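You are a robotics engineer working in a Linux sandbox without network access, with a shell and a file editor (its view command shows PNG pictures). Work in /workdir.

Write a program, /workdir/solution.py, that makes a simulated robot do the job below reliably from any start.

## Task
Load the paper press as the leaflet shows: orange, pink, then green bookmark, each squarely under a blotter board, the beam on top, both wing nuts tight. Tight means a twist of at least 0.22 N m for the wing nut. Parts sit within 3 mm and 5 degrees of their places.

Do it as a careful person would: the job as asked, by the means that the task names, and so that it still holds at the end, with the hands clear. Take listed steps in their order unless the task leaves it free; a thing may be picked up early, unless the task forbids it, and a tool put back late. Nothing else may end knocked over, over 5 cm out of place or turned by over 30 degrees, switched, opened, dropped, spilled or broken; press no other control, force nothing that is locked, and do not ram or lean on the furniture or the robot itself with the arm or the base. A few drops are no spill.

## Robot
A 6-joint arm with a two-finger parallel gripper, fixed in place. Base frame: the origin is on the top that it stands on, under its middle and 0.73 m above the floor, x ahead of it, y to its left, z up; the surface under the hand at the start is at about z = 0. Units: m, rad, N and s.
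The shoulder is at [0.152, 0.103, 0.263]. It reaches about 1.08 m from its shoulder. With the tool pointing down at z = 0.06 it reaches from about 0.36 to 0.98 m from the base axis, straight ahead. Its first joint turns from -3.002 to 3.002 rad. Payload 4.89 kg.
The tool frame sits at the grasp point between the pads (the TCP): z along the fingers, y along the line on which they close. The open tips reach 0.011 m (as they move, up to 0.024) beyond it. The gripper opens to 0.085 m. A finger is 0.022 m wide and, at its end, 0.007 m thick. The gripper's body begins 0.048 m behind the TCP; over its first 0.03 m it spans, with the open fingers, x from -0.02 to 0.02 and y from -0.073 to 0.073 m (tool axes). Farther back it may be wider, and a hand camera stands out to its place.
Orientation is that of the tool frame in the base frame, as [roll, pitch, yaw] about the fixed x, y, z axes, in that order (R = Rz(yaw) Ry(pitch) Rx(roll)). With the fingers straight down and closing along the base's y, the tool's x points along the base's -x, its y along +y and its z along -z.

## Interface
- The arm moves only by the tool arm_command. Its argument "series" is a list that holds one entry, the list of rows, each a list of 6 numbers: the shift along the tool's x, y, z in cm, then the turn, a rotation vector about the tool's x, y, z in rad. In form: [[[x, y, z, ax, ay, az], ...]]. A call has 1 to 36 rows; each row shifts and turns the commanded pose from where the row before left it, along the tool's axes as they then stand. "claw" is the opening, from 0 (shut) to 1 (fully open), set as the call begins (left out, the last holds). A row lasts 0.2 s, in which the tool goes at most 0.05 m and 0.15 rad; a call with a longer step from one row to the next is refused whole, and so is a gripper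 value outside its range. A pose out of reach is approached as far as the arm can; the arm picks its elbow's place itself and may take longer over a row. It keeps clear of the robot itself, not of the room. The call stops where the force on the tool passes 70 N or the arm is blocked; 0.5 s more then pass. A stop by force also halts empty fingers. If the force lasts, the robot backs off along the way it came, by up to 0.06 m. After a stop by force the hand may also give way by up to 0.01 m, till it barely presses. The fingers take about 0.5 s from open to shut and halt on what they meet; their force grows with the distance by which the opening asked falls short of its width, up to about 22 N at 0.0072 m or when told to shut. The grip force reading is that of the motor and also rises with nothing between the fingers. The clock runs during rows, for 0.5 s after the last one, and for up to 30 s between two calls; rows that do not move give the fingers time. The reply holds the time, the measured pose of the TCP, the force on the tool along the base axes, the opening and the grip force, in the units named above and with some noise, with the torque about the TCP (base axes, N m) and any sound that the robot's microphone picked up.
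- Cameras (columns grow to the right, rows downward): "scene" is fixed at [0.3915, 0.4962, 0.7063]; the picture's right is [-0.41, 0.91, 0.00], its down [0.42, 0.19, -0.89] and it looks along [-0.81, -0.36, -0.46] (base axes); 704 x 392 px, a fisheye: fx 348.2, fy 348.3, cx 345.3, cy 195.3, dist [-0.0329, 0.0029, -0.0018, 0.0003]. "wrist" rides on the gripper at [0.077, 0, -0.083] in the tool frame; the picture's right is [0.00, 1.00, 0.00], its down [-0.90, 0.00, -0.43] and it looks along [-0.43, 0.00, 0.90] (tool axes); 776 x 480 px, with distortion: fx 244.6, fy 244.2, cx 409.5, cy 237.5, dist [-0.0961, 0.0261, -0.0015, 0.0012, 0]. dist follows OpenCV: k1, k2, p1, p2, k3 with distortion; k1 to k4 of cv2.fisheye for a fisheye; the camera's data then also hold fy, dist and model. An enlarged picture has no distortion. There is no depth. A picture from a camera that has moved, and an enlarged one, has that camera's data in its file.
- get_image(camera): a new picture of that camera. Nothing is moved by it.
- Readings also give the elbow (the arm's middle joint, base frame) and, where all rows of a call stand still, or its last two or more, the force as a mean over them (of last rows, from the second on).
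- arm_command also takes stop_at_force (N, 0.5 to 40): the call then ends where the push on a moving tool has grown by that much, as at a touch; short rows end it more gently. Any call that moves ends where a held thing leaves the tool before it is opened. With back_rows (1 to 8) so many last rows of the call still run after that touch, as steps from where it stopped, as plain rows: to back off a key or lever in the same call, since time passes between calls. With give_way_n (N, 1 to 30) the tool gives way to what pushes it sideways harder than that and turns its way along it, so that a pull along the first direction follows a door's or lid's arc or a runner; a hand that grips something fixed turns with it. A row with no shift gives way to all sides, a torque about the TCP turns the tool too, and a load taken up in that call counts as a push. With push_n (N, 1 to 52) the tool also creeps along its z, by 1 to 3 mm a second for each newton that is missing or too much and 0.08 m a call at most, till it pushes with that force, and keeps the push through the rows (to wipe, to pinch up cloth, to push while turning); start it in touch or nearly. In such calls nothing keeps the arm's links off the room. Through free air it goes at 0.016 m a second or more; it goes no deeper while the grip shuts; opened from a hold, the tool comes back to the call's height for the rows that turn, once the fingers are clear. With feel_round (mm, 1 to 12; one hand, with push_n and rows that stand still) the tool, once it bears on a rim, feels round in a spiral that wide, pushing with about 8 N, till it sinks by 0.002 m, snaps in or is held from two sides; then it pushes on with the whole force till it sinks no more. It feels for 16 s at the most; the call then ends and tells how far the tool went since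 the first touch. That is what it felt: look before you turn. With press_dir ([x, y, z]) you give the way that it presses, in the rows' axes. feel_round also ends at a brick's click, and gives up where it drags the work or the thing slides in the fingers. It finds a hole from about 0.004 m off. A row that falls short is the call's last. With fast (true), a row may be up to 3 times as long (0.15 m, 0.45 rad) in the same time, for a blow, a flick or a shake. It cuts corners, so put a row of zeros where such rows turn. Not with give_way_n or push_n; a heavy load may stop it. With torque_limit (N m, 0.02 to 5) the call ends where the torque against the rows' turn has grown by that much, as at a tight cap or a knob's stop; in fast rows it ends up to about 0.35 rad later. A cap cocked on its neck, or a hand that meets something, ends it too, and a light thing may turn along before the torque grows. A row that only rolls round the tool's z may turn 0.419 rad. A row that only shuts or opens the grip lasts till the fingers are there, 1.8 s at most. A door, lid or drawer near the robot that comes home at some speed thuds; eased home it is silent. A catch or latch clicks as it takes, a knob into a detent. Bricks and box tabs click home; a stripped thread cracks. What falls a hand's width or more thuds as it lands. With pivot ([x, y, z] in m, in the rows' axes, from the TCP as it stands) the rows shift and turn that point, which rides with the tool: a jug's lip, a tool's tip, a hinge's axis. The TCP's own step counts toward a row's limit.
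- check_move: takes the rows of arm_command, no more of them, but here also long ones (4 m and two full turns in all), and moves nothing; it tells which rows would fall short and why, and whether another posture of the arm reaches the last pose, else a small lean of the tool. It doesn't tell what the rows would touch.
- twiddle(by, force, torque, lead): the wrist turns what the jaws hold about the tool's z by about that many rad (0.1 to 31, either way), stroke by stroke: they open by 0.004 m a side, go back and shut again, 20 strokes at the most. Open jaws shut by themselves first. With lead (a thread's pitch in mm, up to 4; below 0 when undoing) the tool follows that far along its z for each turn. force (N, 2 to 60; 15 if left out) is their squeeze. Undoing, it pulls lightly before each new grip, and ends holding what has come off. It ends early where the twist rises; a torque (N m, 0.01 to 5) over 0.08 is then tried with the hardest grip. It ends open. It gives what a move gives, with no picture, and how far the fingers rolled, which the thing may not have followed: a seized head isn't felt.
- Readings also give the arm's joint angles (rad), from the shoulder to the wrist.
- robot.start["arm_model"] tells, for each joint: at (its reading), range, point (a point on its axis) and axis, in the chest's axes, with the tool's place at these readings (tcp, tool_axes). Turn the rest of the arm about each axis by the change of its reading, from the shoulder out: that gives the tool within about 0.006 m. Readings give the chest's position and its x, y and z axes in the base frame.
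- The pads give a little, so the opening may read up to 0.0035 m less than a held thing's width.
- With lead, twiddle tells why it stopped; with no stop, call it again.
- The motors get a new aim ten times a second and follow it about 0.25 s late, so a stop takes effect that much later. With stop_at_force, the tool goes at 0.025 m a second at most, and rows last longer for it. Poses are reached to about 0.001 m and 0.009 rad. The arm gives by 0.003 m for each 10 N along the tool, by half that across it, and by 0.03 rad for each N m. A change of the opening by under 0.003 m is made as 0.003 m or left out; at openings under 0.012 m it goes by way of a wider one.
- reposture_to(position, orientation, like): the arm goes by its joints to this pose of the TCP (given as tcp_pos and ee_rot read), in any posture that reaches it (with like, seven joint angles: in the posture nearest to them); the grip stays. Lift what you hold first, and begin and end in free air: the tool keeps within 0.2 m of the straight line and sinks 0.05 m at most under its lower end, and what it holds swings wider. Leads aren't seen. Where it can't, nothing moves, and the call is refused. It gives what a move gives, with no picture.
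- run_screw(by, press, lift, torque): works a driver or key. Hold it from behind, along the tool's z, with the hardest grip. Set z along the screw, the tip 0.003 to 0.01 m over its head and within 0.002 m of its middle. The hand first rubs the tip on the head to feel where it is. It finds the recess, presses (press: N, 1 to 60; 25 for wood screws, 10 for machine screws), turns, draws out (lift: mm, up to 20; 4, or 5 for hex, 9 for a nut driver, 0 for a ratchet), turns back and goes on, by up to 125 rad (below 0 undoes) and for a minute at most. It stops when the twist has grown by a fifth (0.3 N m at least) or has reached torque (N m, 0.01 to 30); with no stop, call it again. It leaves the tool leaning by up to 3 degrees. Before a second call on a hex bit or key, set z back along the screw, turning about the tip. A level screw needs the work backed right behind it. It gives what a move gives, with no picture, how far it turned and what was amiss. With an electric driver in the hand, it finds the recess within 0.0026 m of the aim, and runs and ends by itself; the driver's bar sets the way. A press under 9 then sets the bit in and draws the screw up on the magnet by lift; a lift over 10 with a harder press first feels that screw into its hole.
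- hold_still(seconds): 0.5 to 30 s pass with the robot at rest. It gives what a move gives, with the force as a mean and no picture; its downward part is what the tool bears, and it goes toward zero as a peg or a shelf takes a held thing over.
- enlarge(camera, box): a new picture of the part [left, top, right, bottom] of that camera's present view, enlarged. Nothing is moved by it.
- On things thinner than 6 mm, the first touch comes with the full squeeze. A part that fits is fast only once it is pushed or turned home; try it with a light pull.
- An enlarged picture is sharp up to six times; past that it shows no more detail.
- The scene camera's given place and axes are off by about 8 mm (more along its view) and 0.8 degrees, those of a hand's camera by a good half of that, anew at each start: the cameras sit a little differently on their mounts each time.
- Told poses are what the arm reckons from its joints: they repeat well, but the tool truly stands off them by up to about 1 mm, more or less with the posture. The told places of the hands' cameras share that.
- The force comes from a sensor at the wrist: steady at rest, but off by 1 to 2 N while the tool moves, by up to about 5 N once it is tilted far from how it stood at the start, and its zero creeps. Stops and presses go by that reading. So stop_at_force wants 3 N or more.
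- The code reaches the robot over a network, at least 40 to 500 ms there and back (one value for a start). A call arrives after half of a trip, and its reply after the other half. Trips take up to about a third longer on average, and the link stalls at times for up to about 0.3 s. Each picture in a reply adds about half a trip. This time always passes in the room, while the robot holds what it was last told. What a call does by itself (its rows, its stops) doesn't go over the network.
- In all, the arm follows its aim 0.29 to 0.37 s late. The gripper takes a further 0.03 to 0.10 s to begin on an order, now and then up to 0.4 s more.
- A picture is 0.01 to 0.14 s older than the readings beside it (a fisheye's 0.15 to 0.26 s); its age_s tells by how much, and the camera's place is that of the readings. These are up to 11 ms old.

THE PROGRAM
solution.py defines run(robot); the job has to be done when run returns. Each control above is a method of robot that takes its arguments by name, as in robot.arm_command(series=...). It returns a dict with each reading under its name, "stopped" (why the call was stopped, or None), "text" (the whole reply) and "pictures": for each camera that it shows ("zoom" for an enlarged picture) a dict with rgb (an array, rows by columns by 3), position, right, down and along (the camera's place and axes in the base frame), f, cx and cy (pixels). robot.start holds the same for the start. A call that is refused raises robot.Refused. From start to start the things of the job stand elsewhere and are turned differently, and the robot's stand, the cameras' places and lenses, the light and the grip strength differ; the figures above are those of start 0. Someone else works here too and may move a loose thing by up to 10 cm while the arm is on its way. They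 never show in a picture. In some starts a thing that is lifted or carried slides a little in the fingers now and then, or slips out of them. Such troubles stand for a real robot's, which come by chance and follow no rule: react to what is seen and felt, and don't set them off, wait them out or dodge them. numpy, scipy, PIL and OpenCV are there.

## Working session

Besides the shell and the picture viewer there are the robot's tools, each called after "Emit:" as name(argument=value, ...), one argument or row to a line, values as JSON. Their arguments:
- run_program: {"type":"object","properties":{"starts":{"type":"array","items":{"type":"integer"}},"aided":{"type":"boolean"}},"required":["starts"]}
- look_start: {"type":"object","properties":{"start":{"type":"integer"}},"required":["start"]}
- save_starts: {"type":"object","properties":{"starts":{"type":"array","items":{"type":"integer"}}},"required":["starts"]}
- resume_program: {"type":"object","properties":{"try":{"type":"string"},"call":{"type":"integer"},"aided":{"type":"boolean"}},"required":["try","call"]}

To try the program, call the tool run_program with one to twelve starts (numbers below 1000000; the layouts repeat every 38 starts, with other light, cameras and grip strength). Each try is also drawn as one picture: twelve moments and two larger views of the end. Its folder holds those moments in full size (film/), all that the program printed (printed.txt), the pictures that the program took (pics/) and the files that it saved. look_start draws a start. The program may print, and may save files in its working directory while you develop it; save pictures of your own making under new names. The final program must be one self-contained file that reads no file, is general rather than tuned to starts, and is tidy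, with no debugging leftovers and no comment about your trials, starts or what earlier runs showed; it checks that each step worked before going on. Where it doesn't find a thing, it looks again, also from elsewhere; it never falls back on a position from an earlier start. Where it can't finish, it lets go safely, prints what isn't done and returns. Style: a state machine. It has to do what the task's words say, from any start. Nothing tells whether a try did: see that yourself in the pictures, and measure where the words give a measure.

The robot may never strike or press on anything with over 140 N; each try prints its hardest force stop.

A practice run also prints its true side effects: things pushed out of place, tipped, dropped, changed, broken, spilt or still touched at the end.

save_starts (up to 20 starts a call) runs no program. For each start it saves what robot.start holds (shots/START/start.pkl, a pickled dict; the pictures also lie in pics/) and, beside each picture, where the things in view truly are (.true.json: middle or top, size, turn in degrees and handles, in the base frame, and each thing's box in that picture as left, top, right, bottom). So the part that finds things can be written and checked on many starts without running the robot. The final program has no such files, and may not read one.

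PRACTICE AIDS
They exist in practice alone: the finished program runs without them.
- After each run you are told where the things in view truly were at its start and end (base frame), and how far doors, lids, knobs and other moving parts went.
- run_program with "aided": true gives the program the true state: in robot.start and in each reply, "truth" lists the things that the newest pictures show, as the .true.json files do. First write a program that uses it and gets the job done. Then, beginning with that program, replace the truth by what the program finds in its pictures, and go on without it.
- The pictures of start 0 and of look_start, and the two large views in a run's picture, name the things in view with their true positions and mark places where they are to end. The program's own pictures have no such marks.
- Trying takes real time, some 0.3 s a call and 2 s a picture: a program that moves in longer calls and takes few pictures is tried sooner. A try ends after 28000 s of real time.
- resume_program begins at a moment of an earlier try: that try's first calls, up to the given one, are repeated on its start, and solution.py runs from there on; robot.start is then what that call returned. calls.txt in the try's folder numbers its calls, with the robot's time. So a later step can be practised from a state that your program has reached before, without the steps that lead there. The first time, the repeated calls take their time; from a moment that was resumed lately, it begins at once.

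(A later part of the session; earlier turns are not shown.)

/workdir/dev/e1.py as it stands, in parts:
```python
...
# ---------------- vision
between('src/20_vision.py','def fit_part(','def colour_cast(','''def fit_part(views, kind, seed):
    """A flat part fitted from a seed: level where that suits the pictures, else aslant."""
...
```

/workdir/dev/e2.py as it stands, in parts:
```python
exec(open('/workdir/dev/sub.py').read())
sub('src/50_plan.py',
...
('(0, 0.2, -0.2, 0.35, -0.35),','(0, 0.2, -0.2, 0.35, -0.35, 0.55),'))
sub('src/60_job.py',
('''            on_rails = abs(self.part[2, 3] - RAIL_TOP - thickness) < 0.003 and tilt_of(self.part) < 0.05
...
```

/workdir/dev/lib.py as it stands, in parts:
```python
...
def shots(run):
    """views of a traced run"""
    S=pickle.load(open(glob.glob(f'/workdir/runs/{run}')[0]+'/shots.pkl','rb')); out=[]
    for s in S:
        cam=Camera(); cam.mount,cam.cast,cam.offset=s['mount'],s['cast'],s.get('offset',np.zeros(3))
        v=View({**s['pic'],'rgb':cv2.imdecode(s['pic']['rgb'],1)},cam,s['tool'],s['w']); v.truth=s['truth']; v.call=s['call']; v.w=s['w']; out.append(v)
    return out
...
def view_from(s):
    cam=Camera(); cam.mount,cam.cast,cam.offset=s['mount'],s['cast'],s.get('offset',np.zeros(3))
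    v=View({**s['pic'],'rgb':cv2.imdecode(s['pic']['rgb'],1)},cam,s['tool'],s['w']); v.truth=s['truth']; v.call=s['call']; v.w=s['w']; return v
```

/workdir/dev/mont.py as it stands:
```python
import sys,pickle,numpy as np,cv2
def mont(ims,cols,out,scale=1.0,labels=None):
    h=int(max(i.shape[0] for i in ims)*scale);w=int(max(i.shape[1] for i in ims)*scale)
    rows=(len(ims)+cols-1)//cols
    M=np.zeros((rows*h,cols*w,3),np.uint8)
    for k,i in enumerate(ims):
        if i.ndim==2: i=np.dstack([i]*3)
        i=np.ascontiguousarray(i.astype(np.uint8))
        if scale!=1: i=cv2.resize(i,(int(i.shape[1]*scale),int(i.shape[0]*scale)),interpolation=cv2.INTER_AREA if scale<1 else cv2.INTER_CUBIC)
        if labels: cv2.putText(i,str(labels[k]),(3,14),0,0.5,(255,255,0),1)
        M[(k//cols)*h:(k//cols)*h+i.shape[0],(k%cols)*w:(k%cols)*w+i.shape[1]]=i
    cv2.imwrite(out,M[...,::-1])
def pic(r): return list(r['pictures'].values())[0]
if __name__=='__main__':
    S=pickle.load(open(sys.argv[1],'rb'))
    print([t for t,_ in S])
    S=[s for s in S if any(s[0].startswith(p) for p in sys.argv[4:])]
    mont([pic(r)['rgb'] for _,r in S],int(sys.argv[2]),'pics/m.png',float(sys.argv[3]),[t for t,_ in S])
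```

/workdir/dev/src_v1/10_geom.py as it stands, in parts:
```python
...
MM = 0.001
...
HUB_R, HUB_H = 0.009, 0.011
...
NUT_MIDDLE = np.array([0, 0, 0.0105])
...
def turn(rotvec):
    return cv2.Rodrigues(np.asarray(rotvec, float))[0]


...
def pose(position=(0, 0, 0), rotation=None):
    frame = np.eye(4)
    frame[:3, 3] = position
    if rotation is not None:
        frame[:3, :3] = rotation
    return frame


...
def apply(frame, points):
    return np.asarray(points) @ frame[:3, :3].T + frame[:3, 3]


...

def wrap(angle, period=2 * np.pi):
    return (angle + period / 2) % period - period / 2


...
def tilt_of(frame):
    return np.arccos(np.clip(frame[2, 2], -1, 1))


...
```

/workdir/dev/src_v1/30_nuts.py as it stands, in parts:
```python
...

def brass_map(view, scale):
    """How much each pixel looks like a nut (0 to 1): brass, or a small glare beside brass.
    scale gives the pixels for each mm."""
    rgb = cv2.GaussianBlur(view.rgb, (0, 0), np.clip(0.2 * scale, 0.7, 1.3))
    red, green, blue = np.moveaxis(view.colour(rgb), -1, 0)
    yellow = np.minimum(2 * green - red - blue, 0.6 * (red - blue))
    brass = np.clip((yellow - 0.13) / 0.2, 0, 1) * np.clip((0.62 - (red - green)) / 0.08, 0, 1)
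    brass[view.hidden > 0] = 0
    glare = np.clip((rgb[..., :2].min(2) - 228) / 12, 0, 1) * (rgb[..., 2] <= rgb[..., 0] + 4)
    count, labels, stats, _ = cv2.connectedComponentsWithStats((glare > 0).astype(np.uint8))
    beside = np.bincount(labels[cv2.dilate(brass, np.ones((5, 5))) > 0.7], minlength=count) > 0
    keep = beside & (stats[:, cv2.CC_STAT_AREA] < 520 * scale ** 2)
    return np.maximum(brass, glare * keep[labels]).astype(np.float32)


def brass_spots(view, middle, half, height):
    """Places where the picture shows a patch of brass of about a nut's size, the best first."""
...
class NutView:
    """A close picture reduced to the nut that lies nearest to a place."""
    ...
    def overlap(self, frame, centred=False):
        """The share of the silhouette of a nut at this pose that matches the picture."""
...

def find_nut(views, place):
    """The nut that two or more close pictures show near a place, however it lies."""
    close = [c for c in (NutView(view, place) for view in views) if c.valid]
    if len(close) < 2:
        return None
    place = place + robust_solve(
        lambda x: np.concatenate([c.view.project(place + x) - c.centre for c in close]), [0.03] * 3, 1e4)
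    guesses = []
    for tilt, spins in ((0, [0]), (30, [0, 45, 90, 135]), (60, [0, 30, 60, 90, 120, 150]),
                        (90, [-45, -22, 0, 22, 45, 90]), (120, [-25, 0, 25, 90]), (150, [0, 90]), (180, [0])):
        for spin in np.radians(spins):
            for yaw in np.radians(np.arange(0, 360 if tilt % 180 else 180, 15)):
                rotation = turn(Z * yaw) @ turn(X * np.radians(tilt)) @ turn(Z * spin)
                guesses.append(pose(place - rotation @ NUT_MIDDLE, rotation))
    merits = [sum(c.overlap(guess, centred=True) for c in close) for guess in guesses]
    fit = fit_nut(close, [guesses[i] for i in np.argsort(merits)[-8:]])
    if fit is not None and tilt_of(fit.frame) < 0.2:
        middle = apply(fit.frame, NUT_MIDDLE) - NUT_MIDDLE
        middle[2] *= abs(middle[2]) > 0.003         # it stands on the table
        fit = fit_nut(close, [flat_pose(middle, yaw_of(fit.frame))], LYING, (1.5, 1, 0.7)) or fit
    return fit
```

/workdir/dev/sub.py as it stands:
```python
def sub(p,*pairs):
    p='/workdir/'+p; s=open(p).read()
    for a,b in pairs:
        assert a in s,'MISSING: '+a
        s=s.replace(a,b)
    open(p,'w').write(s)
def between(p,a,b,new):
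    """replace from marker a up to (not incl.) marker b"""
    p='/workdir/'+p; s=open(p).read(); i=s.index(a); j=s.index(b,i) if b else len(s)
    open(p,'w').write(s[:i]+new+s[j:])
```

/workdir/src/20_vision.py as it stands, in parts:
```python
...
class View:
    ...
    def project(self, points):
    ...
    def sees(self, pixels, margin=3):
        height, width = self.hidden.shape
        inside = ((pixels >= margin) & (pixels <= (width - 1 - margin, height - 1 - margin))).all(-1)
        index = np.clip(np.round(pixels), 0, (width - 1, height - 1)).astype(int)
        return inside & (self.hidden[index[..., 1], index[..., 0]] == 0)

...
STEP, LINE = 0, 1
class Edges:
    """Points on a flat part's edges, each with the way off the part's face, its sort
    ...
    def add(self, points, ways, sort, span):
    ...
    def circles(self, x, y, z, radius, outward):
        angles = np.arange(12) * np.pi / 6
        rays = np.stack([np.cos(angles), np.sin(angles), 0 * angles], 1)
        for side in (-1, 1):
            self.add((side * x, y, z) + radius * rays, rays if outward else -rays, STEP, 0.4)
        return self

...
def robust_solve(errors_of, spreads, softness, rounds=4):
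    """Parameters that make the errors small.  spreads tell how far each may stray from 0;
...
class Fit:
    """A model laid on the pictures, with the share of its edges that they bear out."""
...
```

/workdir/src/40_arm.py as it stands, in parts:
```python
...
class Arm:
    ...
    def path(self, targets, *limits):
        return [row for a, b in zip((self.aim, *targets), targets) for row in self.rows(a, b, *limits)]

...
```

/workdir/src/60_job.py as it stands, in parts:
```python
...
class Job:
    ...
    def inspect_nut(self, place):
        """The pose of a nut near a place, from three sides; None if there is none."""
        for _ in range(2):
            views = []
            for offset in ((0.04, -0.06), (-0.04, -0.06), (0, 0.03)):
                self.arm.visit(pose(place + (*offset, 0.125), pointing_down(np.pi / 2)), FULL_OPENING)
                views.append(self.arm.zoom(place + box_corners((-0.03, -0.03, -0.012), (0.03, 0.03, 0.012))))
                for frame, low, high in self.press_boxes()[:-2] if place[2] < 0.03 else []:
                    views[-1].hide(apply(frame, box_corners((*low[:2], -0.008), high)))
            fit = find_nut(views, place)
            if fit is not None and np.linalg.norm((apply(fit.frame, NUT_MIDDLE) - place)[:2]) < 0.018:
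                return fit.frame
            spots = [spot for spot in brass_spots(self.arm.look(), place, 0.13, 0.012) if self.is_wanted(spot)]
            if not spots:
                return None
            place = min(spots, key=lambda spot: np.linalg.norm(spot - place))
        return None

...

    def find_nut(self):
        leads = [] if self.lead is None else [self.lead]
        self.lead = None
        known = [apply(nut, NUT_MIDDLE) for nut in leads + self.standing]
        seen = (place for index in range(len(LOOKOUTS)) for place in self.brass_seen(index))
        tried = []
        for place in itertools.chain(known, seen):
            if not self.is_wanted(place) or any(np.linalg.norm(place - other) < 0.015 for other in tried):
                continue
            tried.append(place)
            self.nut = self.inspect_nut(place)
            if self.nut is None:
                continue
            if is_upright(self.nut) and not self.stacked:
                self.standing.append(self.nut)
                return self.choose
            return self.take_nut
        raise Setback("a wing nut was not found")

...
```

View /workdir/pics/m.png

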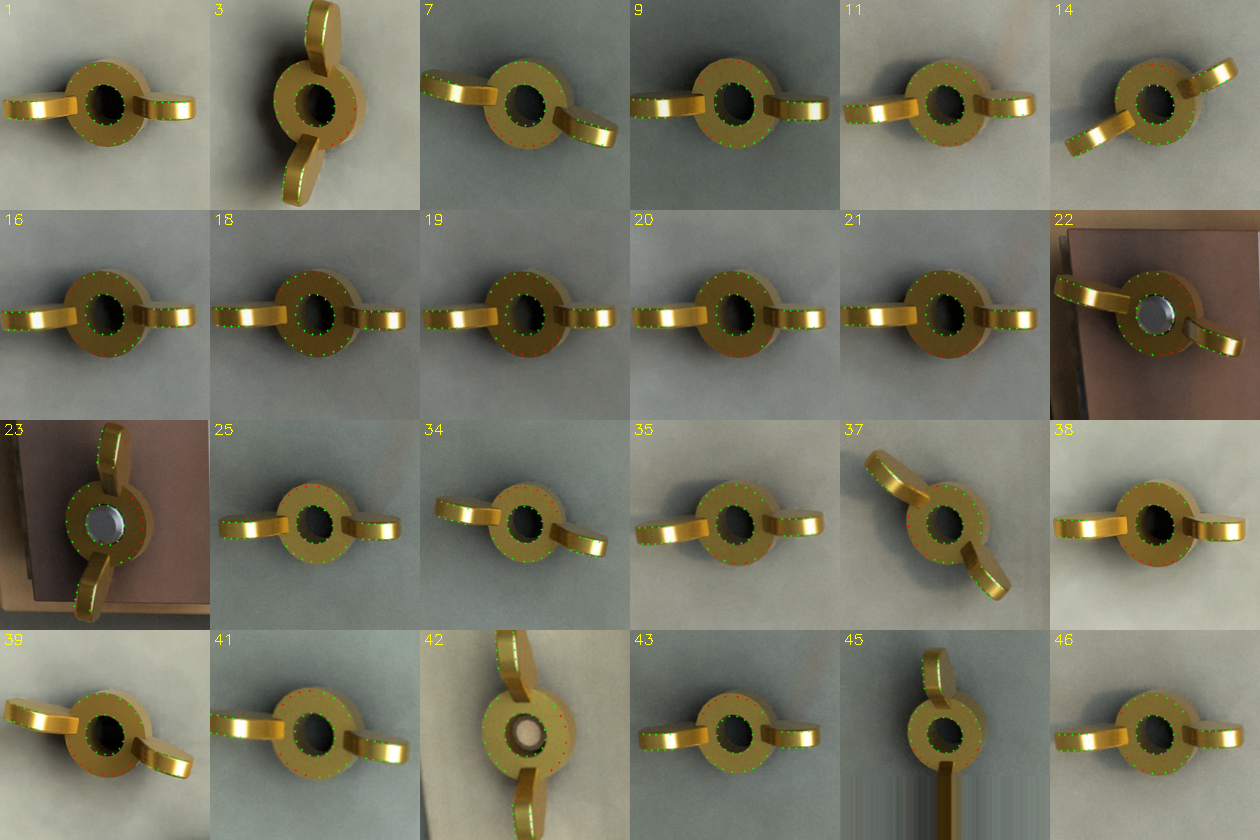

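```bash
cd /workdir && cat > dev/t_spots.py <<'EOF'
"""brass spots on all lookout pictures with truth"""
exec(open('/workdir/dev/lib.py').read())
import os
def lookset():
    out=[];seen=set()
    for d in sorted(glob.glob('/workdir/runs/*/shots.pkl')):
        run=d.split('/')[-2]
        if int(run[:3])<14: continue
        for i,s in enumerate(pickle.load(open(d,'rb'))):
            if 'cast' in s and s.get('truth') and abs(s['tool'][2,3]-.33)<.01 and s['pic'].get('dist') is None and s['cast'].any():
                N=[t for t in s['truth'] if t['name']=='wing nut']
                key=(run.split('_')[1],tuple(np.round(s['tool'][:2,3],1)),tuple(sorted(tuple(np.round(t['centre'][:2],2)) for t in N)))
                if key not in seen: seen.add(key); out.append((run,i,s))
    return out
if len(sys.argv)>1 or not os.path.exists('dev/lookset.pkl'): pickle.dump(lookset(),open('dev/lookset.pkl','wb'))
D=pickle.load(open('dev/lookset.pkl','rb')); ims=[];lab=[]; n=miss=false=0
for run,i,s in D:
    v=view_from(s); mid=v.tool[:3,3]*(1,1,0)-(.09,0,0)
    S=brass_spots(v,mid,(.26,.28),.012); N=[np.array(t['centre']) for t in s['truth'] if t['name']=='wing nut']
    for c in N:
        px=v.project(c)
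        if c[2]<.03 and (np.abs(c-mid)[:2]<(.24,.26)).all() and v.sees(px[None],15)[0]:
            n+=1
            if not any(np.linalg.norm((p-c)[:2])<.015 for p in S):
                miss+=1; ims.append(cv2.resize(cv2.getRectSubPix(v.rgb,(70,70),tuple(map(float,px))),(210,210),interpolation=cv2.INTER_NEAREST)); lab.append('%s:%d'%(run,i))
    false+=sum(all(np.linalg.norm((p-c)[:2])>.04 for c in N) for p in S)
print(len(D),'pictures',n,'nuts',miss,'missed',false,'false')
if ims: mont(ims[:24],6,'/workdir/pics/m.png',1,lab)
EOF
python dev/t_spots.py
```

```text
80 pictures 113 nuts 5 missed 38 false
```

View /workdir/pics/m.png

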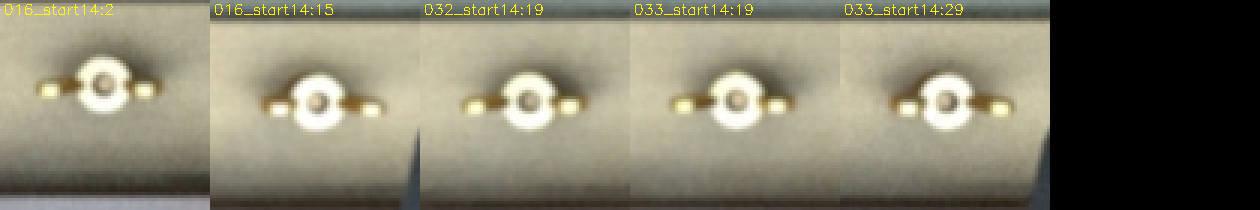

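```bash
cd /workdir && cat > dev/e3.py <<'EOF'
exec(open('/workdir/dev/sub.py').read())
sub('src/30_nuts.py',
('''cv2.dilate(brass, np.ones((5, 5))) > 0.7]''','''cv2.dilate(brass, np.ones((7, 7))) > 0.3]'''),
('''def brass_map(view, scale):''','''def nut_top():
    """The edges of an upright nut that show from above: the hub's rim, the hole, the wings' ridges."""
    model = Edges()
    for start in (35, 215):
        rays = rays_at(np.radians(start + np.linspace(0, 110, 8)))
        model.add(0.0089 * rays + HUB_H * Z, rays, STEP, 0.4)
    rays = rays_at(np.arange(14) * np.pi / 7)
    model.add(0.0042 * rays + HUB_H * Z, -rays, STEP, 0.3)
    ridge = MM * np.array([(12.5, 21.5), (14, 22), (15.5, 22), (17, 22), (18.5, 21.4)])
    for end, side in itertools.product((-1, 1), repeat=2):
        model.add([(end * x, side * 0.0017, z) for x, z in ridge], [side * Y] * len(ridge), STEP, 0.5)
    return model


NUT_TOP = nut_top()


def brass_map(view, scale):'''))
between('src/30_nuts.py','def find_nut(',None,'''def find_nut(views, place):
    """The pose of the nut that two or more close pictures show near a place, however it lies; or None."""
    close = [c for c in (NutView(view, place) for view in views) if c.valid]
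    if len(close) < 2:
        return None
    place = place + robust_solve(
        lambda x: np.concatenate([c.view.project(place + x) - c.centre for c in close]), [0.03] * 3, 1e4)

    def likeliest(attitudes, count):
        turns = [turn(Z * yaw) @ turn(X * np.radians(tilt)) @ turn(Z * np.radians(spin))
                 for tilt, spins in attitudes for spin in spins for yaw in np.radians(np.arange(0, 360, 15))]
        guesses = [pose(place - rotation @ NUT_MIDDLE, rotation) for rotation in turns]
        return sorted(guesses, key=lambda guess: sum(c.overlap(guess, centred=True) for c in close))[-count:]

    for guess in likeliest([(0, (0, 7.5))], 8)[::-2]:
        upright = Fit(views, NUT_TOP, guess, (0.01, 0.01, 0.01, 0, 0, 0.2), (3, 2, 1.5, 1, 0.7))
        if upright.score > 0.72:
            return upright.frame
    fit = fit_nut(close, likeliest([(0, [0]), (30, (0, 45, 90, 135)), (60, (0, 30, 60, 90, 120, 150)), (180, [0]),
                                    (90, (-45, -22, 0, 22, 45, 90)), (120, (-25, 0, 25, 90)), (150, (0, 90))], 8))
    return None if fit is None else fit.frame
''')
sub('src/20_vision.py',('''        angles = np.arange(12) * np.pi / 6
        rays = np.stack([np.cos(angles), np.sin(angles), 0 * angles], 1)
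''','''        rays = rays_at(np.arange(12) * np.pi / 6)
'''))
sub('src/10_geom.py',('def wrap(','''def rays_at(angles):
    return np.stack([np.cos(angles), np.sin(angles), 0 * angles], 1)


def wrap('''))
sub('src/60_job.py',('''            fit = find_nut(views, place)
            if fit is not None and np.linalg.norm((apply(fit.frame, NUT_MIDDLE) - place)[:2]) < 0.018:
                return fit.frame
''','''            nut = find_nut(views, place)
            if nut is not None and np.linalg.norm((apply(nut, NUT_MIDDLE) - place)[:2]) < 0.018:
                return nut
'''))
EOF
python dev/e3.py; python dev/t_spots.py; cat > dev/t_nut.py <<'EOF'
exec(open('/workdir/dev/lib.py').read())
D=pickle.load(open('/workdir/dev/nutset.pkl','rb')); _f=fit_nut; last=[None]
def fit_nut(*a):
    r=_f(*a); last[0]=r; return r
for i,d in enumerate(D):
    if len(sys.argv)>1 and i<int(sys.argv[1]): continue
    t=d['truth']; V=[view_from(s) for s in d['shots']]; last[0]=None; f=find_nut(V,d['place'])
    if f is None: print(i,d['run'],t['tilt'],'NONE'); continue
    e=(apply(f,(0,0,.011))-t['centre'])*1e3; tl=np.degrees(tilt_of(f))
    if last[0] is not None or abs(tl-t['tilt'])>5: print(i,t['tilt'],'%.0f'%tl,e,'' if last[0] is None else 's%.2f o%.2f'%(last[0].score,last[0].overlap),end=' | ')
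EOF
python dev/t_nut.py
```

```text
80 pictures 113 nuts 0 missed 38 false
0 90 92 [-1.47  1.81 -0.7 ] s0.83 o0.89 | 2 90 91 [-0.93  0.79 -0.92] s0.80 o0.89 | 4 122 123 [ 0.93 -0.2  -0.5 ] s0.91 o0.90 | 5 122 124 [ 0.61 -0.7  -0.79] s0.81 o0.90 | 6 90 90 [ 0.36 -0.51 -1.12] s0.81 o0.91 | 8 90 91 [ 0.92 -0.26 -0.17] s0.80 o0.89 | 10 90 91 [ 0.14  0.   -0.61] s0.75 o0.88 | 12 90 90 [-0.84 -0.35 -0.94] s0.76 o0.89 | 13 90 90 [-0.75 -0.16 -1.57] s0.85 o0.90 | 15 90 91 [-3.14 -1.04 -0.66] s0.71 o0.89 | 17 90 92 [-2.88 -1.3  -0.62] s0.82 o0.89 | 24 90 92 [-0.21  0.68 -1.05] s0.79 o0.90 | 26 90 90 [-0.25  1.12 -0.65] s0.79 o0.89 | 27 90 91 [-0.14  0.86 -1.  ] s0.84 o0.89 | 28 122 125 [ 0.59  0.74 -1.05] s0.98 o0.92 | 29 122 124 [-0.05  0.48 -1.03] s0.83 o0.90 | 30 122 123 [ 0.51  0.38 -1.46] s0.85 o0.91 | 31 122 124 [ 0.73  0.4  -1.38] s0.80 o0.89 | 32 90 91 [ 0.58  0.66 -1.02] s0.83 o0.89 | 33 90 93 [ 0.25  0.49 -0.98] s0.78 o0.88 | 36 90 89 [ 0.1  -1.11 -1.15] s0.71 o0.87 | 40 90 92 [-1.15 -0.68  0.27] s0.75 o0.88 | 44 90 91 [-0.15  1.05 -1.38] s0.81 o0.89 | 51 122 125 [-0.35 -0.48 -1.36] s0.95 o0.92 | 52 122 123 [-0.22  0.2  -1.73] s0.82 o0.91 | 53 90 91 [-0.87 -0.48 -0.97] s0.82 o0.88 | 
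```

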